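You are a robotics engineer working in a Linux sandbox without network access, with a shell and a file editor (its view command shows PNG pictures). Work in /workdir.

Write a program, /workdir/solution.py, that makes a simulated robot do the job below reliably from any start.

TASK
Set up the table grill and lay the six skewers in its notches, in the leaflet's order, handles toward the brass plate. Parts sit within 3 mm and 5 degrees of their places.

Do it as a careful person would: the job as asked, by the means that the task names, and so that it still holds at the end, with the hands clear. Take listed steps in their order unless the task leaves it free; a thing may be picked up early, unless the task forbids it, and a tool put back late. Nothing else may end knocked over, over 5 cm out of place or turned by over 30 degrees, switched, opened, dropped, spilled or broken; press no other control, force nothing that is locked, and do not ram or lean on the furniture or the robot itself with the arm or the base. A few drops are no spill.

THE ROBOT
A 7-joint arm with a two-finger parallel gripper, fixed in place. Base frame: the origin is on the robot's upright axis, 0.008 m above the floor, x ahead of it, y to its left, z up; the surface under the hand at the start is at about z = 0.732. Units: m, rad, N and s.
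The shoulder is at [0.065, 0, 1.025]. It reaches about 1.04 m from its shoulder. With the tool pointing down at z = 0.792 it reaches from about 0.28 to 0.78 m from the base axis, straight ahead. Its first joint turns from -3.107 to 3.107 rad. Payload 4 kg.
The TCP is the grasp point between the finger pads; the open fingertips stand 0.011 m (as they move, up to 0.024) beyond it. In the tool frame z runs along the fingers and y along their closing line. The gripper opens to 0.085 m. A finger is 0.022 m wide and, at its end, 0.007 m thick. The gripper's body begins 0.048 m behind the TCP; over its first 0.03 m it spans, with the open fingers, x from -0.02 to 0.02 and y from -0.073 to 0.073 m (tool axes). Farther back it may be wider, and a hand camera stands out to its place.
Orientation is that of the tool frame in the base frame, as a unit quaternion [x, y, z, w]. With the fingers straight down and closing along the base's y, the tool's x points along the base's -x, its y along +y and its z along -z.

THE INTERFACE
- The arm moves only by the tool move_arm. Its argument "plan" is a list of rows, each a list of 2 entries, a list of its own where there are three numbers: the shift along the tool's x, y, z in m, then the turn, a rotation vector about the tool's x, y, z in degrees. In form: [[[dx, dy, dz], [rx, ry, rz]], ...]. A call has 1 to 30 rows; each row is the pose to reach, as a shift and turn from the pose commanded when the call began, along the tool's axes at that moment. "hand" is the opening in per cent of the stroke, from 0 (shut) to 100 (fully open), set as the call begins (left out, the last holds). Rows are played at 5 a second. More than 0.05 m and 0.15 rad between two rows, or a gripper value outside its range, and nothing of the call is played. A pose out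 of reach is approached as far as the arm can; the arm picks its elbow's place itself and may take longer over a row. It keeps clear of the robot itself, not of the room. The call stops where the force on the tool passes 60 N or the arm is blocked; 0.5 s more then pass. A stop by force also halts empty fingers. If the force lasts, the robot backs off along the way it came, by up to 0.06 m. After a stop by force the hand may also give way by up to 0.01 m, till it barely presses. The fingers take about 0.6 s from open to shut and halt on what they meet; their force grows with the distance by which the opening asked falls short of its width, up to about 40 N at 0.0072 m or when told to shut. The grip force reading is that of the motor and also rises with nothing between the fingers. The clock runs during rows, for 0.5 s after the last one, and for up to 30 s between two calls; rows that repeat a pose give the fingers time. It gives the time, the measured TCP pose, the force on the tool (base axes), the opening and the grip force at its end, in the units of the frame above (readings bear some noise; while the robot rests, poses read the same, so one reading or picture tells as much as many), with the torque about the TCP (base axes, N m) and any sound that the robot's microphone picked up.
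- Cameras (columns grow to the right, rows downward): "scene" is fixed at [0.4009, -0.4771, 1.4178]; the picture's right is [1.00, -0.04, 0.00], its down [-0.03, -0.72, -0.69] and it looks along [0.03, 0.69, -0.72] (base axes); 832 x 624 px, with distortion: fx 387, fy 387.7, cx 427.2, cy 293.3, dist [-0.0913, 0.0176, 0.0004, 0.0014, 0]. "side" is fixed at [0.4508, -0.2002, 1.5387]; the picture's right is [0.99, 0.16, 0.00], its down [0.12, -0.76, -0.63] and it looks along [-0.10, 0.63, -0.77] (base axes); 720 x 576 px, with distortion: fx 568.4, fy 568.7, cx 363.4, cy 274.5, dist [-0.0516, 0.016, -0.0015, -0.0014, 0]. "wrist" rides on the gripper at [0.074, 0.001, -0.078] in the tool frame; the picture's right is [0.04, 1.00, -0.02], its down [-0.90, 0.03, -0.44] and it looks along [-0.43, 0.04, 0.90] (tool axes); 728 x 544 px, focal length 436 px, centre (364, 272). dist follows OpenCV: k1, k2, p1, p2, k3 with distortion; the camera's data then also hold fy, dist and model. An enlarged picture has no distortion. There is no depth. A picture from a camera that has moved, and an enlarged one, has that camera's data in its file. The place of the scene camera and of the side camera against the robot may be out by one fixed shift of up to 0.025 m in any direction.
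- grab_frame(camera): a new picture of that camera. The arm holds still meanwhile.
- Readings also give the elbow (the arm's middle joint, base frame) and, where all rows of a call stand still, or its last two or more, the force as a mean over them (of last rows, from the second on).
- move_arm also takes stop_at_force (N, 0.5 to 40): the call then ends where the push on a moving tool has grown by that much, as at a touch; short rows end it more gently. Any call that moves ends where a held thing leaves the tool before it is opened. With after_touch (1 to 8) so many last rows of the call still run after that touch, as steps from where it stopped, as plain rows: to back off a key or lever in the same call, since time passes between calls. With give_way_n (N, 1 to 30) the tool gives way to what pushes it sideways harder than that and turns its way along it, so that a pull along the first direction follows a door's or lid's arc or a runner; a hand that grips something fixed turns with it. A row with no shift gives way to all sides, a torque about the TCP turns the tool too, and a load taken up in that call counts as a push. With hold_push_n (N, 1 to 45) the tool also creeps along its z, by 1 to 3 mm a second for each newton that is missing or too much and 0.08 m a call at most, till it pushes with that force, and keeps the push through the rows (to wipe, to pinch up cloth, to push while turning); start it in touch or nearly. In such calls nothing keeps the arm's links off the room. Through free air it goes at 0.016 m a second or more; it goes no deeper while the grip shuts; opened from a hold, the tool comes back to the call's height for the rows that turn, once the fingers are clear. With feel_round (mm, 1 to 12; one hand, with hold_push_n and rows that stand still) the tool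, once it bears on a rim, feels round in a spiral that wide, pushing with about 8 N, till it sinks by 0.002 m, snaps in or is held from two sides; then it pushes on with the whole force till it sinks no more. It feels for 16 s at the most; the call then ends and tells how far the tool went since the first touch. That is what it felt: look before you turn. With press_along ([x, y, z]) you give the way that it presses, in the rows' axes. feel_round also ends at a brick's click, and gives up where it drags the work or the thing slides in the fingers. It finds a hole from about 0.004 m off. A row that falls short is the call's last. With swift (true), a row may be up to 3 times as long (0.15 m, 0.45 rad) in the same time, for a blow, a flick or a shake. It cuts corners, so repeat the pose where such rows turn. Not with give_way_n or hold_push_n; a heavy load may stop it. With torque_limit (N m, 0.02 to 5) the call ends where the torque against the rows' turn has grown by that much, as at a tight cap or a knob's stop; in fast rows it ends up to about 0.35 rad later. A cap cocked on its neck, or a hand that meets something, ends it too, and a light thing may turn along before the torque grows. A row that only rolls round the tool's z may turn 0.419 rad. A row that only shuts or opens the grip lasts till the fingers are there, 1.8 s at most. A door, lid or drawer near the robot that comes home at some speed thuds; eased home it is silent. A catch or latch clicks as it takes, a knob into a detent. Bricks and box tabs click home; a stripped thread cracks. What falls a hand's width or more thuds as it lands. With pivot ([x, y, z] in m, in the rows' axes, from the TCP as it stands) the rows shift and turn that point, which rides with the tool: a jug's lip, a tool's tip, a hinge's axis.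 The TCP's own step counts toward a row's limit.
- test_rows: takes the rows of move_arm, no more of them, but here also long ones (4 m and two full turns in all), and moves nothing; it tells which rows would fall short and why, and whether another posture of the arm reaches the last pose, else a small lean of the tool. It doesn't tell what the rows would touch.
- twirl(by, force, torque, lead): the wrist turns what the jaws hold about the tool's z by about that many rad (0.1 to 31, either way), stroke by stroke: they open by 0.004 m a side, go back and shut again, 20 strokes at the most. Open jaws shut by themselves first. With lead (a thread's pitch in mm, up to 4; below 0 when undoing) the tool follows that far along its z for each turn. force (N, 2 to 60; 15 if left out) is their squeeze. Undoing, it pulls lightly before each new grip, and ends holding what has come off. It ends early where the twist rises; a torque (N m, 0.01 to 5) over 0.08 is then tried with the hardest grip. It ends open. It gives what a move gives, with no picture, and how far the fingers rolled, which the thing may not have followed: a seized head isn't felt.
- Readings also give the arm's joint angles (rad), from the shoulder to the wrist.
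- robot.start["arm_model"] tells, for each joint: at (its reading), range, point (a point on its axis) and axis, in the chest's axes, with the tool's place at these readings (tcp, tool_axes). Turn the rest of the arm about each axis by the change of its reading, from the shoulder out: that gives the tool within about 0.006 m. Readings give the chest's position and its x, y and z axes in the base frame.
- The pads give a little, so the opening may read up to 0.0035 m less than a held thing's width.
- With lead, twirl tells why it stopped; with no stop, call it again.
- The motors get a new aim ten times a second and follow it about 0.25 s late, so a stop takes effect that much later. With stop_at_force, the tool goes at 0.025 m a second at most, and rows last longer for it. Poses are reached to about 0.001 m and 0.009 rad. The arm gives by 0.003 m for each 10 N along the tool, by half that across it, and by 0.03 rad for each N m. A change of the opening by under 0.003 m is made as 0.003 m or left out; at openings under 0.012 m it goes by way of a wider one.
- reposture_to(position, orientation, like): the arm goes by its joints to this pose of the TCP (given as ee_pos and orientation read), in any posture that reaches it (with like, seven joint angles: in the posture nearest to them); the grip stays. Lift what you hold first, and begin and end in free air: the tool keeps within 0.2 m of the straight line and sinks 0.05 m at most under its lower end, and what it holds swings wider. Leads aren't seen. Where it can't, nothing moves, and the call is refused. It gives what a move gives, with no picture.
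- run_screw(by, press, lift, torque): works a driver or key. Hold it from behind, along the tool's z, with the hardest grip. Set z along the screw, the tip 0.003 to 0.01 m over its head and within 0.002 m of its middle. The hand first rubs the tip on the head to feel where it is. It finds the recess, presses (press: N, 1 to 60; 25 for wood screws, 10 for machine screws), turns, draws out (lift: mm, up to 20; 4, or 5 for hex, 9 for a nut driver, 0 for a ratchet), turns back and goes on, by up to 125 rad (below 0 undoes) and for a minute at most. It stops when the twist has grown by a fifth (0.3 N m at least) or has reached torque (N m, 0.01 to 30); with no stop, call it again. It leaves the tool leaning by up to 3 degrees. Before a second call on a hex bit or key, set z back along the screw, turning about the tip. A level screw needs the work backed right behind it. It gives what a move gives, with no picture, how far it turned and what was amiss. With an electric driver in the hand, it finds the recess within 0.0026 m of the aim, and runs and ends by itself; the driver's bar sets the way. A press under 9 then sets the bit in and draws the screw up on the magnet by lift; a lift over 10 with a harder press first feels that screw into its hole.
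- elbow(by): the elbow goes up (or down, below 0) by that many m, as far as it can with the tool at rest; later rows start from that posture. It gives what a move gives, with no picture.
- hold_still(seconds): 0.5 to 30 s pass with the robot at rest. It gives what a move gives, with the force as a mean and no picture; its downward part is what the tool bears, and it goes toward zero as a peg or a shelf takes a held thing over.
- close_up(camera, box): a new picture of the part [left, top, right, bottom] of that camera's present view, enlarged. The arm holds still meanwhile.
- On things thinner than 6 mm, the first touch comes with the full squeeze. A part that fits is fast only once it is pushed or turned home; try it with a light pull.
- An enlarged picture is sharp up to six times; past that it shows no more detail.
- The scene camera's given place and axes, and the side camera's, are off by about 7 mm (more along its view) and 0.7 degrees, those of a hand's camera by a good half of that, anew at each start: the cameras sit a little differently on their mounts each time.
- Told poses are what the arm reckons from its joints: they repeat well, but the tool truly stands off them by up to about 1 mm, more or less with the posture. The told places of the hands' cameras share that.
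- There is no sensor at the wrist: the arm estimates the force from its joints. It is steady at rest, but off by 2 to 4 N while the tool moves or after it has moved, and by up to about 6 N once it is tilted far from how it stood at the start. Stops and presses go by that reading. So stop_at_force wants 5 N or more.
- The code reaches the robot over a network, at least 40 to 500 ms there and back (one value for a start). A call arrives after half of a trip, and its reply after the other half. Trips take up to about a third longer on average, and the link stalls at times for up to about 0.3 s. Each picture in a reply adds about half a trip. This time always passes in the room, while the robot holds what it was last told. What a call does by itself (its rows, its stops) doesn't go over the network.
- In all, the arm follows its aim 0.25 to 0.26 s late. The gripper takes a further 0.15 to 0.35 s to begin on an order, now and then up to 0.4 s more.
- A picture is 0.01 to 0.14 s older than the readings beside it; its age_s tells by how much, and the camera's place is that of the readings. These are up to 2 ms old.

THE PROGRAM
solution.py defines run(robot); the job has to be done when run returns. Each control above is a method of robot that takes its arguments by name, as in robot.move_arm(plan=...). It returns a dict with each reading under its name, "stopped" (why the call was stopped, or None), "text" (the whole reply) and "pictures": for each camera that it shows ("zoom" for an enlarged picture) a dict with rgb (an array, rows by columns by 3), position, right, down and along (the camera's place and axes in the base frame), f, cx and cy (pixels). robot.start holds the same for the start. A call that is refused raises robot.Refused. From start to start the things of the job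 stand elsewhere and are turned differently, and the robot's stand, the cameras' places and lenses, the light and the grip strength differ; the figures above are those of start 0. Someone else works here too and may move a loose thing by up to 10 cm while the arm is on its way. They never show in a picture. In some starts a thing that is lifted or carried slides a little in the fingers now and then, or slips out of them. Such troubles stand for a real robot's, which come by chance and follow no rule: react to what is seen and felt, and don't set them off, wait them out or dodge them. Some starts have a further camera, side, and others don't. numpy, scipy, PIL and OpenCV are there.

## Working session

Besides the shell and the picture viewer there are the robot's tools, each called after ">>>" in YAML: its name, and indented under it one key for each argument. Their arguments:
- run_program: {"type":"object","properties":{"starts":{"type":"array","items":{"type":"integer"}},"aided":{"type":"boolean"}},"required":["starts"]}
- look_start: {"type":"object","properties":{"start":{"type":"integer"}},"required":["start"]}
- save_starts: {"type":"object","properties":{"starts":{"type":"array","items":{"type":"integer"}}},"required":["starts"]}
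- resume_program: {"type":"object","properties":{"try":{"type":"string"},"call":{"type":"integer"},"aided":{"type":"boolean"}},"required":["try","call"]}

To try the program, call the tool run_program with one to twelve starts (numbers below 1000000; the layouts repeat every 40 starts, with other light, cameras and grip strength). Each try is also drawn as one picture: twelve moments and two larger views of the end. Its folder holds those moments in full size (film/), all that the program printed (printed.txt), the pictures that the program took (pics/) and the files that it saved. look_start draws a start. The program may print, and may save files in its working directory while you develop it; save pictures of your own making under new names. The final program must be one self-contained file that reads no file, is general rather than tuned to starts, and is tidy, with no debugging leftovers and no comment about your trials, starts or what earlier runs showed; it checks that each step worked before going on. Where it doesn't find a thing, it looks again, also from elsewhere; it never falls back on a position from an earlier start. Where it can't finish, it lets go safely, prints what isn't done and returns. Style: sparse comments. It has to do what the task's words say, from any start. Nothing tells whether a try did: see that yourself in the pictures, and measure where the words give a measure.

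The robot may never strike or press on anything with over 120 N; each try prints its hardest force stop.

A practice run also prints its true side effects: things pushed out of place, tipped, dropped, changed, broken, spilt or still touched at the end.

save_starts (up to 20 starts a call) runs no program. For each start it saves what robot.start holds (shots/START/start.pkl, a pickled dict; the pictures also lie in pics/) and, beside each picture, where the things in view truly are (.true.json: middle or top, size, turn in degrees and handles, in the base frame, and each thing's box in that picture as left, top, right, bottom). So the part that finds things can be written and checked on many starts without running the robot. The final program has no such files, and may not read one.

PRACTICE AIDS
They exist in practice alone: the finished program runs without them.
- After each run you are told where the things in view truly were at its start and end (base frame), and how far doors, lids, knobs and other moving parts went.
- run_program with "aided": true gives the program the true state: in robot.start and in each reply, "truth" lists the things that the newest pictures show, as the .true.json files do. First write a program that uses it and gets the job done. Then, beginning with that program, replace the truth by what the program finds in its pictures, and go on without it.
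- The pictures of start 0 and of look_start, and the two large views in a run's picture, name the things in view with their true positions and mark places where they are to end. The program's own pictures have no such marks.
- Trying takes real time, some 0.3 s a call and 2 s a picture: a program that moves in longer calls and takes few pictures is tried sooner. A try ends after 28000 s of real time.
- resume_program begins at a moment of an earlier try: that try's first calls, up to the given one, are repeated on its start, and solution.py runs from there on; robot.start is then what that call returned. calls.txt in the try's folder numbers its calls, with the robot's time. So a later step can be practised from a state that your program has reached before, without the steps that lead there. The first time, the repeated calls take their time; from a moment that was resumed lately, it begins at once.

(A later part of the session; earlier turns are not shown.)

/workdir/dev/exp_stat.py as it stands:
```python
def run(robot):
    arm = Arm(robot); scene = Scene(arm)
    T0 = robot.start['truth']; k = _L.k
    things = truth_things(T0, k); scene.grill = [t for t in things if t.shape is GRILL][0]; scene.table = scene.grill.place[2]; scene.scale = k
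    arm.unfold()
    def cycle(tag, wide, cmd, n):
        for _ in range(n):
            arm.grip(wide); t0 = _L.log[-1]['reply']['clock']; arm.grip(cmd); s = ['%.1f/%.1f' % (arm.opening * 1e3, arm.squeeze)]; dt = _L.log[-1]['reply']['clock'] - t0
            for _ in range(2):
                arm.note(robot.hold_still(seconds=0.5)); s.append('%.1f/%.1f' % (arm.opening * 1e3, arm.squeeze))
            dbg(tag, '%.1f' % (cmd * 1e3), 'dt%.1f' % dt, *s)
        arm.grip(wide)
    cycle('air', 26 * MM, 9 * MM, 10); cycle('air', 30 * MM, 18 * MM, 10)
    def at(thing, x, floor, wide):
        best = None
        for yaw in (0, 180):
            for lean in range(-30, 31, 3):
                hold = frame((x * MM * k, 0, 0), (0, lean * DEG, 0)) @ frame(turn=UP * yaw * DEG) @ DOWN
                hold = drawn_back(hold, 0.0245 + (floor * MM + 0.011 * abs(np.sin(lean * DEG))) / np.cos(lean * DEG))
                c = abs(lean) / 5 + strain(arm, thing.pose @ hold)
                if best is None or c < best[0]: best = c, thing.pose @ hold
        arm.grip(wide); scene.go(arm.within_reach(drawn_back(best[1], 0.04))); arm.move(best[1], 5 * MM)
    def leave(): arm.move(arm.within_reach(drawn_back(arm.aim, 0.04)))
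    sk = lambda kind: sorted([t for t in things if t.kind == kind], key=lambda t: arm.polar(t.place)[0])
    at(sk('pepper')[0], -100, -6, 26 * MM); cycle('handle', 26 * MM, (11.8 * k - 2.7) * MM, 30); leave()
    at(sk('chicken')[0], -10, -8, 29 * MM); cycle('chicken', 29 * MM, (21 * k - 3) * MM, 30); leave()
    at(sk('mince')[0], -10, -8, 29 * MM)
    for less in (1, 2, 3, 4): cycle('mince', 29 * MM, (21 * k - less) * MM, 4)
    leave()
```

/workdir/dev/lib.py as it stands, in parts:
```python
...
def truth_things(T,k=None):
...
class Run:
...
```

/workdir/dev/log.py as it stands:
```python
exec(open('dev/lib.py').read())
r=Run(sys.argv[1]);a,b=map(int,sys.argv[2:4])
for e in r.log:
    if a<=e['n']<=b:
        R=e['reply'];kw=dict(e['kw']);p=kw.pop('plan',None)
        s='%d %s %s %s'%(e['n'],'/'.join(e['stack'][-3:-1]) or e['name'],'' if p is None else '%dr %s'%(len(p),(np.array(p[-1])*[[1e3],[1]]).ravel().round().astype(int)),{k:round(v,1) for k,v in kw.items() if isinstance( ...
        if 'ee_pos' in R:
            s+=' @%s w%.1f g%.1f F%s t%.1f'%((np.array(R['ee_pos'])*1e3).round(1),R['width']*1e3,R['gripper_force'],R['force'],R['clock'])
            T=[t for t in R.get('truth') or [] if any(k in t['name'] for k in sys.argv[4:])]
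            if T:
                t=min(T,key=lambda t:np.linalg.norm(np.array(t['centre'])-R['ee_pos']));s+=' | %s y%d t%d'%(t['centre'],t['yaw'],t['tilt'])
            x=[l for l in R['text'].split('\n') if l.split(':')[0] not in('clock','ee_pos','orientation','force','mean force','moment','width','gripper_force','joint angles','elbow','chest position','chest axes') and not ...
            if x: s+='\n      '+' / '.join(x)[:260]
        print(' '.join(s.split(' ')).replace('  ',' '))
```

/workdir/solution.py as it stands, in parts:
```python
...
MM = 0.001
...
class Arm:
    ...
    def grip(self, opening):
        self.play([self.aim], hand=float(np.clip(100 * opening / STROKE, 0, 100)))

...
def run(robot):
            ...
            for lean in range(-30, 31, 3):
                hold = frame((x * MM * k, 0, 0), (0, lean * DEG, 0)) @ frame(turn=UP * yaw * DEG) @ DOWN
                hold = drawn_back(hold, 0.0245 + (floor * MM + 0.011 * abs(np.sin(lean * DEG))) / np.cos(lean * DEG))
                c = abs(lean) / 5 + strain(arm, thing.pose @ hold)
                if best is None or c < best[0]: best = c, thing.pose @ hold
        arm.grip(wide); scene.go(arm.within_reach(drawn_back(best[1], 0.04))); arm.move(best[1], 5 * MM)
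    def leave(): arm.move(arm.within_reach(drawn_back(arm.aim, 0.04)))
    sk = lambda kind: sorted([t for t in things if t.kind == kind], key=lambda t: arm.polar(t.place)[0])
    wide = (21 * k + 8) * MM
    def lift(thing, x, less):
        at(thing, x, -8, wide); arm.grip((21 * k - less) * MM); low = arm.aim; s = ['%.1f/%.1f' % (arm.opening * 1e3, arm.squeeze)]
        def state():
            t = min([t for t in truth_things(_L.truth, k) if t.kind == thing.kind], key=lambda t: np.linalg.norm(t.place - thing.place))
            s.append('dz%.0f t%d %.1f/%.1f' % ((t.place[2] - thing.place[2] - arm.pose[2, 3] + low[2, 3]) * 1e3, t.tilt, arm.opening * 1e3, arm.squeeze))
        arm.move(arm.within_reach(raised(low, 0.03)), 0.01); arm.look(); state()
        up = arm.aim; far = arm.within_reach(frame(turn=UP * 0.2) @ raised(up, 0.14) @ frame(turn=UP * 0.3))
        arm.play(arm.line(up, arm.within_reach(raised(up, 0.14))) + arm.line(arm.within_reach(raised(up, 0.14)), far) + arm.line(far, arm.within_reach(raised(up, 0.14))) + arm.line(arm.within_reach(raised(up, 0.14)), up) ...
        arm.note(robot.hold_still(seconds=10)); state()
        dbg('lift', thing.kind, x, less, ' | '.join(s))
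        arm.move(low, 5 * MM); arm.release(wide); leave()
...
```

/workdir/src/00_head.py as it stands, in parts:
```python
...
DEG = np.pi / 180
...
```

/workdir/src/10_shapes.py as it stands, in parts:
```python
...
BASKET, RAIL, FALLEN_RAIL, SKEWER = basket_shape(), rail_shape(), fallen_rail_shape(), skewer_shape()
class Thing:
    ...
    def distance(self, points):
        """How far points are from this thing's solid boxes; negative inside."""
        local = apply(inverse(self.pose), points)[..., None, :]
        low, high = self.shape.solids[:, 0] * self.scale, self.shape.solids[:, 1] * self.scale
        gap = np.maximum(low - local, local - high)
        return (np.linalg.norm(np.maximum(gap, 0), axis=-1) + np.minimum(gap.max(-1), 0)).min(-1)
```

```bash
cd /workdir && for r in 22 4 54 72; do for m in m1.2 m1.5; do echo -n "$r $m: "; grep " $m " runs/017_start$r/dbg.txt | awk '{printf "%s ", $6}'; echo; done; done; python dev/log.py runs/017_start72 5 19 mince | cut -c1-120
```

```text
22 m1.2: 18.4/1.8 18.8/1.1 18.8/1.6 18.4/2.0 18.8/0.9 18.8/0.8 18.4/1.7 18.8/1.1 19.2/1.1 18.4/1.4 18.8/0.2 19.2/1.0 18.4/1.4 18.8/1.3 19.2/0.8 18.4/1.7 18.8/1.3 19.2/0.9 18.4/1.5 18.8/0.8 19.2/1.0 18.4/1.9 18.8/1.6 19.2/0.9 18.4/1.7 18.8/0.7 19.2/1.3 18.4/1.6 18.8/1.0 19.2/1.4 
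22 m1.5: 18.4/2.0 17.6/4.0 17.2/4.3 18.4/1.3 17.6/4.1 17.2/4.5 16.8/6.3 17.2/4.5 18.4/1.6 17.2/4.0 18.8/1.8 18.4/2.1 17.2/4.5 18.4/1.3 17.2/4.5 18.4/1.3 17.6/3.6 18.8/1.3 18.4/2.4 17.2/5.2 18.4/1.1 17.2/4.1 17.2/4.6 18.4/1.2 17.2/4.3 18.4/0.0 18.4/0.1 18.4/0.0 18.4/0.1 18.4/0.1 
4 m1.2: 18.5/1.7 18.7/1.0 18.7/1.2 18.5/1.3 18.7/1.1 18.7/0.9 18.5/1.6 18.7/0.9 18.7/1.0 18.5/1.4 18.7/1.1 18.7/1.3 18.5/1.6 18.7/0.9 19.2/1.0 18.5/0.9 18.7/0.8 19.2/0.9 18.5/1.1 18.7/1.0 19.2/0.8 18.5/1.3 18.7/1.2 19.2/0.7 18.5/1.5 18.7/0.5 19.2/1.2 18.5/1.7 18.7/1.0 19.2/0.8 
4 m1.5: 17.3/3.9 17.3/4.5 18.5/1.5 17.3/4.0 17.3/3.0 17.3/3.8 17.3/3.8 17.3/3.2 17.3/4.1 17.3/3.5 17.3/3.5 17.3/3.7 17.3/3.9 18.5/1.8 17.3/4.6 17.3/3.6 17.3/3.9 17.5/3.5 17.3/4.3 17.3/3.9 17.3/4.1 17.3/3.8 17.3/3.8 17.3/4.1 18.5/1.5 17.3/3.4 17.3/3.9 17.3/2.9 17.3/3.5 17.3/3.9 
54 m1.2: 20.1/1.4 20.7/0.8 20.1/0.3 20.7/0.8 20.1/0.9 20.7/0.9 20.1/1.3 20.4/0.9 20.1/1.4 19.2/3.0 20.4/1.5 20.1/1.1 20.4/1.5 20.1/1.3 20.4/0.4 20.4/0.1 20.4/0.1 20.4/0.1 20.4/0.1 20.4/0.1 20.4/0.1 20.4/0.0 20.4/0.0 20.4/0.0 20.4/0.0 20.4/0.1 20.4/0.1 20.4/0.0 20.4/0.1 20.4/0.0 
54 m1.5: 20.1/1.2 20.1/0.7 20.1/0.0 20.1/0.1 20.1/0.1 20.1/0.1 20.1/0.1 20.1/0.1 20.1/0.0 20.1/0.0 20.1/0.0 20.1/0.1 20.1/0.0 20.1/0.0 20.1/0.0 20.1/0.0 20.1/0.1 20.1/0.0 20.1/0.1 20.1/0.0 20.1/0.0 20.1/0.0 20.1/0.1 20.1/0.0 20.1/0.1 20.1/0.0 20.1/0.0 20.1/0.1 20.1/0.1 20.1/0.0 
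72 m1.2: 19.6/0.2 19.6/0.0 19.6/0.0 19.6/0.0 19.6/0.1 19.6/0.1 19.6/0.1 19.6/0.1 19.6/0.0 19.6/0.1 19.6/0.0 19.6/0.1 19.6/0.1 19.6/0.0 19.6/0.0 19.6/0.1 19.6/0.0 19.6/0.0 19.6/0.1 19.6/0.0 19.6/0.1 19.6/0.1 19.6/0.1 19.6/0.0 19.6/0.1 19.6/0.1 19.6/0.1 19.6/0.0 19.6/0.0 19.6/0.0 
72 m1.5: 20.4/0.7 19.9/1.1 19.6/0.0 19.6/0.0 19.6/0.0 19.6/0.0 19.6/0.0 19.6/0.1 19.6/0.0 19.6/0.0 19.6/0.1 19.6/0.1 19.6/0.1 19.6/0.0 19.6/0.0 19.6/0.2 19.6/0.0 19.6/0.0 19.6/0.0 19.6/0.1 19.6/0.0 19.6/0.0 19.6/0.0 19.6/0.1 19.6/0.0 19.6/0.1 19.6/0.0 19.6/0.0 19.6/0.0 19.6/0.2 
5 lift/grip 1r [0 0 0 0 0 0] {'hand': 23.4} @[744.4 143.2 776.7] w20.4 g1.5 F[0.8, 0.2, 1.2] t18.8 | [0.768, 0.153, 0.76
6 lift/move 4r [ 0  0 -30  0  0  0] @[744.3 143.7 806.8] w20.4 g0.7 F[0.6, -0.2, -0.9] t20.5 | [0.768, 0.154, 0.79] y114
7 lift 
8 lift 20r [0 0 0 0 0 0] @[745.1 143.6 807.6] w20.4 g0.7 F[1.1, -0.3, -0.3] t25.9 | [0.769, 0.154, 0.791] y114 t0
9 hold_still {'seconds': 10} @[744.7 143.5 806.9] w20.4 g1.3 F[1.2, 0.0, -0.3] t36.8 | [0.769, 0.154, 0.79] y114 t0
10 lift/move 7r [ 0 0 30 0 0 0] @[744.4 143.6 776.5] w20.4 g1.1 F[0.4, -0.1, 1.2] t39.0 | [0.768, 0.154, 0.76] y114 t0
11 release/grip 1r [0 0 0 0 0 0] {'hand': 34.2} @[744.3 143.5 776.5] w29.1 g0.0 F[0.2, -0.1, 1.1] t40.5 | [0.768, 0.154,
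12 leave/move 2r [ 0  0 -40  0  0  0] @[744.8 142.9 816.8] w29.1 g0.1 F[0.4, 0.0, -0.1] t41.9 | [0.768, 0.154, 0.76] y11
13 at/grip 1r [0 0 0 0 0 0] {'hand': 34.2} @[744.7 143.1 816.6] w29.1 g0.0 F[0.4, 0.1, -0.1] t43.0 | [0.768, 0.154, 0.76
14 at/go 8r [15 0 0 0 0 0] @[757.8 149.8 816.5] w29.1 g0.0 F[-0.4, 0.7, 1.6] t45.4 | [0.768, 0.154, 0.76] y114 t0
15 at/move 9r [ 0 0 40 0 0 0] @[758.1 149.9 776.2] w29.1 g0.2 F[0.7, -0.8, 0.3] t48.1 | [0.768, 0.154, 0.76] y114 t0
16 lift/grip 1r [0 0 0 0 0 0] {'hand': 23.4} @[758.4 150.1 776.8] w20.4 g0.0 F[0.7, -0.8, 0.3] t50.3 | [0.768, 0.154, 0.
   stopped in row 1: the held thing left the tool; the commanded pose is now the measured one
17 lift/move 4r [ 0  0 -30  0  0  0] @[758.4 150.2 807.2] w20.4 g0.0 F[-0.6, -0.3, 0.1] t52.0 | [0.768, 0.154, 0.76] y11
18 lift 
19 lift 20r [0 0 0 0 0 0] @[757.9 150. 806.8] w20.4 g0.0 F[-0.9, 0.4, 0.8] t57.5 | [0.768, 0.154, 0.76] y114 t0
```

```bash
cd /workdir
python - <<'EOF'
s=open('dev/exp_stat.py').read()
a=s.index("    cycle('air', 26");b=s.index("    def at(")
s=s[:a]+s[b:]
s=s.replace("for _ in range(2):","for _ in range(0):")
a=s.index("    at(sk('pepper')")
s=s[:a]+'''    wide = (21 * k + 8) * MM
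    for thing, (more, less) in zip(sk('mince'), ((8, 0.9), (2.4, 1.1))):
        at(thing, -15, -8, wide); cycle('m%.1f' % less, (21 * k + more) * MM, (21 * k - less) * MM, 70); arm.grip(wide); leave()
'''
open('dev/exp_stat4.py','w').write(s)
EOF
cat src/*.py dev/exp_stat4.py dev/wrap.py > solution.py
```

```text
(no output)
```

>>> run_program:
  starts: [22,54,58,72]
  aided: true

```text
start 22: the program ran to its end; ended at 400 s after 294 calls; force stops 0; side effects: none; picture: runs/018_start22/film.png
truly, at the start (base frame, m): table grill middle [0.469, 0.221, 0.784], turned -39.0 degrees; charcoal basket middle [0.222, 0.32, 0.767], turned -63.0 degrees; charcoal basket middle [0.521, -0.152, 0.767], turned -59.0 degrees; notched rail middle [0.414, 0.135, 0.756], turned -48.0 degrees; notched rail middle [0.318, 0.107, 0.756], turned -64.0 degrees; mince skewer middle [0.382, 0.447, 0.757], turned 119.0 degrees; chicken skewer middle [0.335, 0.507, 0.757], turned 124.0 degrees; pepper skewer middle [0.389, 0.406, 0.757], turned -60.0 degrees; mince skewer middle [0.632, 0.006, 0.757], turned 127.0 degrees; chicken skewer middle [0.667, -0.044, 0.757], turned -43.0 degrees; pepper skewer middle [0.715, -0.066, 0.757], turned -56.0 degrees; oblong plate middle [0.683, -0.034, 0.747], turned -60.0 degrees; triangle pastry middle [0.615, -0.291, 0.757], turned -58.0 degrees; round biscuit middle [0.687, -0.266, 0.759], turned -70.0 degrees; long blue dish middle [0.687, -0.266, 0.748], turned -70.0 degrees
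truly, at the end (base frame, m): table grill middle [0.469, 0.221, 0.784], turned -39.0 degrees; charcoal basket middle [0.222, 0.32, 0.767], turned -63.0 degrees; charcoal basket middle [0.521, -0.152, 0.767], turned -59.0 degrees; notched rail middle [0.414, 0.135, 0.756], turned -48.0 degrees; notched rail middle [0.318, 0.107, 0.756], turned -64.0 degrees; mince skewer middle [0.382, 0.447, 0.757], turned 119.0 degrees; chicken skewer middle [0.335, 0.507, 0.757], turned 124.0 degrees; pepper skewer middle [0.389, 0.406, 0.757], turned -60.0 degrees; mince skewer middle [0.632, 0.006, 0.757], turned 127.0 degrees; chicken skewer middle [0.667, -0.044, 0.757], turned -43.0 degrees; pepper skewer middle [0.715, -0.066, 0.757], turned -56.0 degrees; oblong plate middle [0.683, -0.034, 0.747], turned -60.0 degrees; round biscuit middle [0.687, -0.266, 0.759], turned -70.0 degrees; long blue dish middle [0.687, -0.266, 0.748], turned -70.0 degrees; crescent pastry middle [0.767, -0.238, 0.758], turned -85.0 degrees; triangle pastry middle [0.615, -0.291, 0.757], turned -58.0 degrees
real 409 s, cpu 1 s, 294 calls

start 54: the program ran to its end; ended at 387 s after 295 calls; force stops 0; side effects: none; picture: runs/018_start54/film.png
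truly, at the start (base frame, m): table grill middle [0.403, 0.607, 0.781], turned -62.0 degrees; charcoal basket middle [0.082, 0.579, 0.762], turned -44.0 degrees; charcoal basket middle [0.465, 0.265, 0.762], turned -34.0 degrees; notched rail middle [0.24, 0.425, 0.75], turned -55.0 degrees; notched rail middle [0.264, 0.498, 0.75], turned -46.0 degrees; mince skewer middle [0.614, 0.418, 0.752], turned -7.0 degrees; chicken skewer middle [0.548, 0.418, 0.752], turned -6.0 degrees; pepper skewer middle [0.104, 0.771, 0.752], turned 146.0 degrees; mince skewer middle [0.156, 0.752, 0.752], turned 134.0 degrees; chicken skewer middle [0.659, 0.433, 0.752], turned 179.0 degrees; pepper skewer middle [0.172, 0.71, 0.752], turned 131.0 degrees; oblong plate middle [0.148, 0.759, 0.74], turned -36.0 degrees
truly, at the end (base frame, m): table grill middle [0.403, 0.607, 0.781], turned -62.0 degrees; charcoal basket middle [0.082, 0.579, 0.762], turned -44.0 degrees; charcoal basket middle [0.465, 0.265, 0.762], turned -34.0 degrees; notched rail middle [0.24, 0.425, 0.75], turned -55.0 degrees; notched rail middle [0.264, 0.498, 0.75], turned -46.0 degrees; mince skewer middle [0.614, 0.416, 0.752], turned -7.0 degrees; chicken skewer middle [0.548, 0.418, 0.752], turned -6.0 degrees; pepper skewer middle [0.104, 0.771, 0.752], turned 146.0 degrees; mince skewer middle [0.156, 0.752, 0.752], turned 134.0 degrees; chicken skewer middle [0.659, 0.433, 0.752], turned 179.0 degrees; pepper skewer middle [0.172, 0.71, 0.752], turned 131.0 degrees; oblong plate middle [0.148, 0.759, 0.74], turned -36.0 degrees
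real 384 s, cpu 1 s, 294 calls

start 58: the program ran to its end; ended at 392 s after 293 calls; force stops 0; side effects: none; picture: runs/018_start58/film.png
truly, at the start (base frame, m): table grill middle [0.734, -0.097, 0.776], turned 81.0 degrees; charcoal basket middle [0.578, 0.186, 0.758], turned 128.0 degrees; charcoal basket middle [0.466, -0.362, 0.758], turned 71.0 degrees; notched rail middle [0.512, -0.041, 0.746], turned 91.0 degrees; notched rail middle [0.586, -0.087, 0.746], turned -91.0 degrees; mince skewer middle [0.772, 0.19, 0.747], turned 82.0 degrees; chicken skewer middle [0.663, -0.337, 0.747], turned -106.0 degrees; pepper skewer middle [0.761, 0.148, 0.747], turned -105.0 degrees; mince skewer middle [0.657, -0.297, 0.747], turned 79.0 degrees; chicken skewer middle [0.766, 0.23, 0.747], turned 82.0 degrees; pepper skewer middle [0.651, -0.396, 0.747], turned -101.0 degrees
truly, at the end (base frame, m): table grill middle [0.734, -0.097, 0.776], turned 81.0 degrees; charcoal basket middle [0.578, 0.186, 0.758], turned 128.0 degrees; charcoal basket middle [0.466, -0.362, 0.758], turned 71.0 degrees; notched rail middle [0.512, -0.041, 0.746], turned 91.0 degrees; notched rail middle [0.586, -0.087, 0.746], turned -91.0 degrees; mince skewer middle [0.772, 0.191, 0.747], turned 82.0 degrees; chicken skewer middle [0.663, -0.337, 0.747], turned -106.0 degrees; pepper skewer middle [0.761, 0.148, 0.747], turned -105.0 degrees; mince skewer middle [0.657, -0.296, 0.747], turned 79.0 degrees; chicken skewer middle [0.766, 0.231, 0.747], turned 82.0 degrees; pepper skewer middle [0.651, -0.396, 0.747], turned -101.0 degrees; oblong plate middle [0.777, 0.188, 0.736], turned -99.0 degrees
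real 402 s, cpu 1 s, 293 calls

start 72: the program ran to its end; ended at 454 s after 294 calls; force stops 0; side effects: none; picture: runs/018_start72/film.png
truly, at the start (base frame, m): table grill middle [0.553, 0.438, 0.789], turned -66.0 degrees; charcoal basket middle [0.237, 0.554, 0.77], turned -58.0 degrees; charcoal basket middle [0.548, 0.089, 0.77], turned -156.0 degrees; notched rail middle [0.473, 0.358, 0.758], turned -65.0 degrees; notched rail middle [0.418, 0.292, 0.758], turned -76.0 degrees; mince skewer middle [0.441, 0.678, 0.76], turned 108.0 degrees; chicken skewer middle [0.411, 0.711, 0.76], turned 109.0 degrees; pepper skewer middle [0.446, 0.637, 0.76], turned 110.0 degrees; mince skewer middle [0.768, 0.154, 0.76], turned 114.0 degrees; chicken skewer middle [0.751, 0.195, 0.76], turned 121.0 degrees; pepper skewer middle [0.701, 0.246, 0.76], turned -61.0 degrees; oblong plate middle [0.442, 0.677, 0.748], turned -59.0 degrees
truly, at the end (base frame, m): table grill middle [0.553, 0.438, 0.789], turned -66.0 degrees; charcoal basket middle [0.237, 0.554, 0.77], turned -58.0 degrees; charcoal basket middle [0.548, 0.089, 0.77], turned -156.0 degrees; notched rail middle [0.473, 0.358, 0.758], turned -65.0 degrees; notched rail middle [0.418, 0.292, 0.758], turned -76.0 degrees; mince skewer middle [0.441, 0.678, 0.76], turned 108.0 degrees; chicken skewer middle [0.411, 0.711, 0.76], turned 109.0 degrees; pepper skewer middle [0.446, 0.637, 0.76], turned 110.0 degrees; mince skewer middle [0.768, 0.153, 0.76], turned 114.0 degrees; chicken skewer middle [0.751, 0.195, 0.76], turned 121.0 degrees; pepper skewer middle [0.701, 0.246, 0.76], turned -61.0 degrees; oblong plate middle [0.442, 0.677, 0.748], turned -59.0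 degrees; grill leaflet middle [0.84, 0.523, 0.877], turned -60.0 degrees
real 386 s, cpu 1 s, 294 calls
```

```bash
cd /workdir && for r in 22 54 58 72; do for m in m0.9 m1.1; do echo -n "$r $m: "; grep " $m " runs/018_start$r/dbg.txt | awk '{split($5,a,"/"); t=substr($4,3); if (t>1.85||a[2]>3.5) printf "[%s %s] ",$4,$5; else printf "%d ", a[2]*10}'; echo; done; grep -c STOP runs/018_start$r/dbg.txt; done
```

```text
22 m0.9: 14 13 7 12 10 10 17 7 12 3 10 7 9 11 8 11 12 11 11 11 12 8 11 8 11 7 13 10 6 8 14 8 10 10 12 14 12 12 11 11 8 9 8 8 13 10 13 9 12 11 10 9 4 11 9 9 15 8 10 12 13 17 12 6 17 6 9 9 5 11 
22 m1.1: 19 12 7 12 7 12 16 15 9 10 10 14 10 12 14 19 8 15 18 4 12 9 2 13 15 10 11 16 10 8 14 15 6 17 8 11 16 13 9 16 11 16 15 11 10 17 9 11 16 7 7 13 11 3 15 8 9 16 8 10 10 9 13 12 9 6 21 9 12 12 
0
54 m0.9: 8 4 8 9 7 15 12 11 5 5 10 9 4 10 11 10 11 12 12 12 10 7 7 6 10 8 8 3 12 5 12 10 12 10 3 11 10 7 6 9 7 11 13 3 8 8 8 13 4 10 14 8 6 5 14 6 8 17 16 9 2 1 10 15 6 4 5 8 7 5 
54 m1.1: 9 5 11 9 10 9 6 15 14 10 12 10 8 11 12 14 10 13 12 13 13 6 11 14 12 9 12 7 12 7 11 8 12 4 7 14 14 8 10 11 7 11 8 10 11 11 7 19 7 8 9 4 8 12 11 12 11 9 5 7 12 6 5 10 12 12 12 13 5 11 
0
58 m0.9: 9 9 10 13 5 11 11 10 13 9 16 10 7 9 11 8 7 10 14 13 7 5 8 12 11 2 18 10 4 4 6 9 9 11 11 8 4 9 11 9 10 14 13 11 8 10 14 13 12 9 1 10 14 9 8 13 11 9 11 9 14 8 4 12 12 5 13 9 10 9 
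58 m1.1: 9 12 8 14 7 7 5 10 12 11 7 8 10 13 10 15 10 11 9 12 12 11 7 10 5 11 10 11 10 10 11 15 14 8 16 9 13 4 4 9 13 5 5 7 9 12 12 13 16 7 10 8 10 4 4 10 12 10 9 9 10 8 13 13 9 16 14 11 6 16 
0
72 m0.9: 9 4 9 10 7 11 12 10 11 10 14 5 4 8 3 8 5 5 10 12 9 4 11 8 12 7 8 16 6 15 11 11 15 10 9 4 9 9 3 10 8 8 10 10 17 11 8 11 10 13 8 14 10 10 12 4 13 5 6 10 10 8 9 9 8 7 6 11 11 11 
72 m1.1: 13 7 13 12 8 9 12 13 16 7 13 13 12 10 12 5 7 6 13 11 16 5 [dt1.6 15.7/10.3] 0 1 1 0 1 0 1 0 1 1 0 1 1 0 1 0 0 0 1 0 0 1 2 0 2 0 2 1 1 0 0 1 1 0 0 0 0 1 2 0 1 1 1 2 0 0 0 
0
```

```bash
cd /workdir
cat > dev/tilts.py <<'EOF'
exec(open('dev/lib.py').read())
for d in sorted(sum([glob.glob('runs/%s*'%a) for a in sys.argv[1:]],[])):
    r=Run(d);out=[];L=[e for e in r.log if 'ee_pos' in e['reply']]
    for i,e in enumerate(L):
        if 'let_go' in e['stack'] and 'release' in e['stack'] and i+2<len(L):
            s=[]
            for f in L[i-1:i+3]:
                T=[t for t in truth_things(f['reply'].get('truth'),r.k) if t.shape is SKEWER]
                t=min(T,key=lambda t:t.distance(np.array(e['reply']['ee_pos']))) if T else None
                if t and t.distance(np.array(e['reply']['ee_pos']))<0.025: s.append(str(t.tilt))
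            if s: out.append(t.kind[0]+':'+'>'.join(s))
    print(d[5:],' '.join(out))
EOF
python dev/tilts.py 013 014_start4 014_start51 014_start54 014_start55 014_start6 014_start74; grep -B6 'was stopped' runs/014_start62/dbg.txt runs/014_start74/dbg.txt | cut -c14-130
```

```text
013_start17 m:14>9>9>9 c:3>9>9>9 p:3>9>9>9 m:5>29>29>29 c:1>9>9>9 p:3>9>9>9 p:9>9>9>9
014_start49 m:4>64>64>64 c:2>9>9>9 c:9>9>9>9 p:4>9>9>9 m:0>0>0>0 m:16>22>22>22 m:6>83>83>83 c:9>9>9>9 p:2>9>9>9 p:9>9>9>9 p:11>9>9>9 c:9>9>9>9
014_start51 m:2>12>11>11 c:3>26>27>27 p:7>10>10>10 m:4>11>11>11 c:0>10>10>10 p:3>5>10>10 p:12>10>10>10
014_start54 m:4>9>9>9 c:4>9>9>9 p:3>9>9>9 m:4>10>10>10 p:12>9>9>9 m:9>10>10>10 c:16>9>9>9 c:9>9>9>9 p:2>9>9>9
014_start55 m:2>18>9>9 c:1>9>9>9 p:0>9>9>9 m:4>9>9>9 c:1>9>9>9 p:0>0>0>0
014_start62 m:2>9>9>9 c:2>0>9>9 p:0>1>1>1 m:3>9>9>9 c:2>9>9>9 p:2>9>9>9
014_start74 m:3>32>27>27 c:13>10>10>10 p:14>10>10>10 m:4>10>10>10 c:6>10>10>10 p:1>10>10>10
t62/dbg.txt-[139] in hand [0.  0.3 0.1] [0.  0.  0.1] dip -0 rail s0.74 v0.66 err[0.7 1.2 2.  0.3] tilt2 39.2
t62/dbg.txt-[143] down False [[0.0, -0.1, 0.0], [-0.0, -0.2, 0.1]] slant 12
t62/dbg.txt-[144] in hand [-0.  -0.2 -0.2] [0.  0.1 0.1] dip 0 rail s0.73 v0.68 err[0.7 1.  2.  0.3] tilt2 40.0
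t62/dbg.txt-[144] gap 0.1
t62/dbg.txt-[151] grill grill s0.71 v1.00 err[1.8 0.4 1.5 0.2]
t62/dbg.txt-[151] review rail 1 [ 0.6  0.3 -0.2] [-0.  -0.1  0. ] rail s0.91 v1.00 err[2.4 1.  1.9 0.2]
t62/dbg.txt:[156] TROUBLE the arm was stopped on its way

t74/dbg.txt-[93] in hand [ 0.1  0.1 -0.1] [-0.  -0.1 -0.1] dip -0 rail s0.87 v0.28 err[ 0.3 -0.2  2.5 -0.4] tilt1 38.
t74/dbg.txt-[95] down False [[0.0, 0.5, 3.5], [-0.1, 0.3, 0.7]] slant 1
t74/dbg.txt-[96] in hand [ 0.1 -0.  -0.3] [-0.  -0.  -0.1] dip 1 rail s0.87 v0.28 err[ 0.  -0.7  0.  -0.4] 39.1
t74/dbg.txt-[96] gap 3.0
t74/dbg.txt-[103] grill grill s0.73 v1.00 err[ 0.4 -0.4 -1.4 -0.3]
t74/dbg.txt-[103] review rail 1 [ 0.4 -0.1  0.4] [ 0.  -0.1 -0.1] rail s0.91 v1.00 err[-0.3 -0.3 -1.3 -0.3]
t74/dbg.txt:[108] TROUBLE the arm was stopped on its way
```

```bash
cd /workdir && python dev/log.py runs/014_start62 152 157 rail | cut -c1-330; python dev/log.py runs/014_start74 104 109 rail | cut -c1-330; python - <<'EOF'
exec(open('dev/lib.py').read())
for d,ns in (('014_start62',(152,154,155,156)),('014_start74',(104,106,107,108))):
    r=Run('runs/'+d)
    for e in r.log:
        if e['n'] in ns and 'ee_pos' in e['reply']: print(e['n'],(np.array(e['reply']['joint angles'])/DEG).round())
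for d in ('014_start55','014_start62','014_start49'):
    r=Run('runs/'+d);print([(t['name'][0],t['tilt']) for t in [e for e in r.log if e['reply'].get('truth')][-1]['reply']['truth'] if 'skewer' in t['name']])
EOF
```

```text
152 look/go 8r [-125  21  35 -10  0  24] @[336.9 111.7 906.1] w85.1 g0.1 F[-0.6, -1.2, 1.9] t253.6 | [0.318, 0.107, 0.756] y-64 t0
153 look_twice/look 
154 look/go 7r [-111  0 -45  0  0  0] @[318.2 101.6 909.9] w85.1 g0.1 F[-0.5, -0.6, 1.2] t256.1 | [0.318, 0.107, 0.756] y-64 t0
   out of reach, approached as far as the arm can: row 2 (row 2: joint 4 at its end (1 is at the shoulder); short by 0.009 m and 0.0 rad)
155 look/go 6r [-92 -2 -35  0  0  0] @[318.1 101.7 909.9] w85.1 g0.0 F[-0.5, -0.6, 1.2] t257.2 | [0.318, 0.107, 0.756] y-64 t0
   out of reach, approached as far as the arm can: row 2 (row 2: joint 4 at its end (1 is at the shoulder); short by 0.033 m and 0.0 rad)
156 look/go 6r [-92 -2 -35  0  0  0] @[318.2 101.8 911.1] w85.1 g0.0 F[-0.5, 0.6, 0.3] t258.3 | [0.318, 0.107, 0.756] y-64 t0
   out of reach, approached as far as the arm can: row 2 (row 2: joint 4 at its end (1 is at the shoulder); short by 0.033 m and 0.0 rad)
157 look/go 7r [126 -63 -30  9  0 -23] @[386.4 205. 986.9] w85.1 g0.0 F[-1.5, -0.6, 1.4] t260.4 | [0.502, 0.262, 0.825] y-39 t0
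104 look/go 10r [-197 -128  9  -4  0  10] @[148.6 350.4 897.5] w85.3 g0.1 F[0.9, 0.7, 0.5] t200.2 | [0.14, 0.336, 0.746] y-32 t0
105 look_twice/look 
106 look/go 6r [-111  0 -45  0  0  0] @[ 98.1 275.6 898.6] w85.3 g0.1 F[0.7, 1.6, 0.9] t202.2 | [0.14, 0.336, 0.746] y-32 t0
   out of reach, approached as far as the arm can: row 4 (row 4: joint 4 at its end (1 is at the shoulder); short by 0.006 m and 0.0 rad)
107 look/go 3r [-27  4 -11  0  0  0] @[ 91.6 264.3 899.9] w85.3 g0.1 F[0.8, 0.4, 0.5] t209.3 | [0.14, 0.336, 0.746] y-32 t0
   out of reach, approached as far as the arm can: row 2 (row 2: joint 4 at its end (1 is at the shoulder); short by 0.016 m and 0.0 rad)
108 look/go 2r [-16  3 -4  0  0  0] @[ 90.3 262.1 900.1] w85.3 g0.0 F[0.5, 0.4, -0.3] t210.2 | [0.14, 0.336, 0.746] y-32 t0
   out of reach, approached as far as the arm can: row 1 (row 1: joint 4 at its end (1 is at the shoulder); short by 0.015 m and 0.017 rad)
109 look/go 11r [293 -23 30  4  0 -10] @[222.2 514.6 979.8] w85.3 g0.1 F[0.9, -0.6, -0.3] t213.2 | [0.322, 0.606, 0.817] y159 t0
152 [ -3.   0. -22. 144. -12.  15.  19.]
154 [-43.  -6. -54. 145. -33.  19.  44.]
155 [-43.  -6. -54. 145. -33.  19.  43.]
156 [-40.  -6. -51. 145. -32.  19.  42.]
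104 [ 76.  10.  -9. 134.  36.  19. -59.]
106 [ 85.   1. -12. 145.  41.  21. -76.]
107 [ 16.   9. -89. 145.  55.  31. -92.]
108 [ 14.   9. -91. 145.  54.  31. -92.]
[('m', 9), ('c', 9), ('p', 9), ('m', 9), ('c', 9), ('p', 0)]
[('m', 9), ('c', 9), ('p', 2), ('m', 9), ('c', 9), ('p', 9)]
[('m', 64), ('c', 9), ('p', 9), ('m', 83), ('c', 9), ('p', 9)]
```

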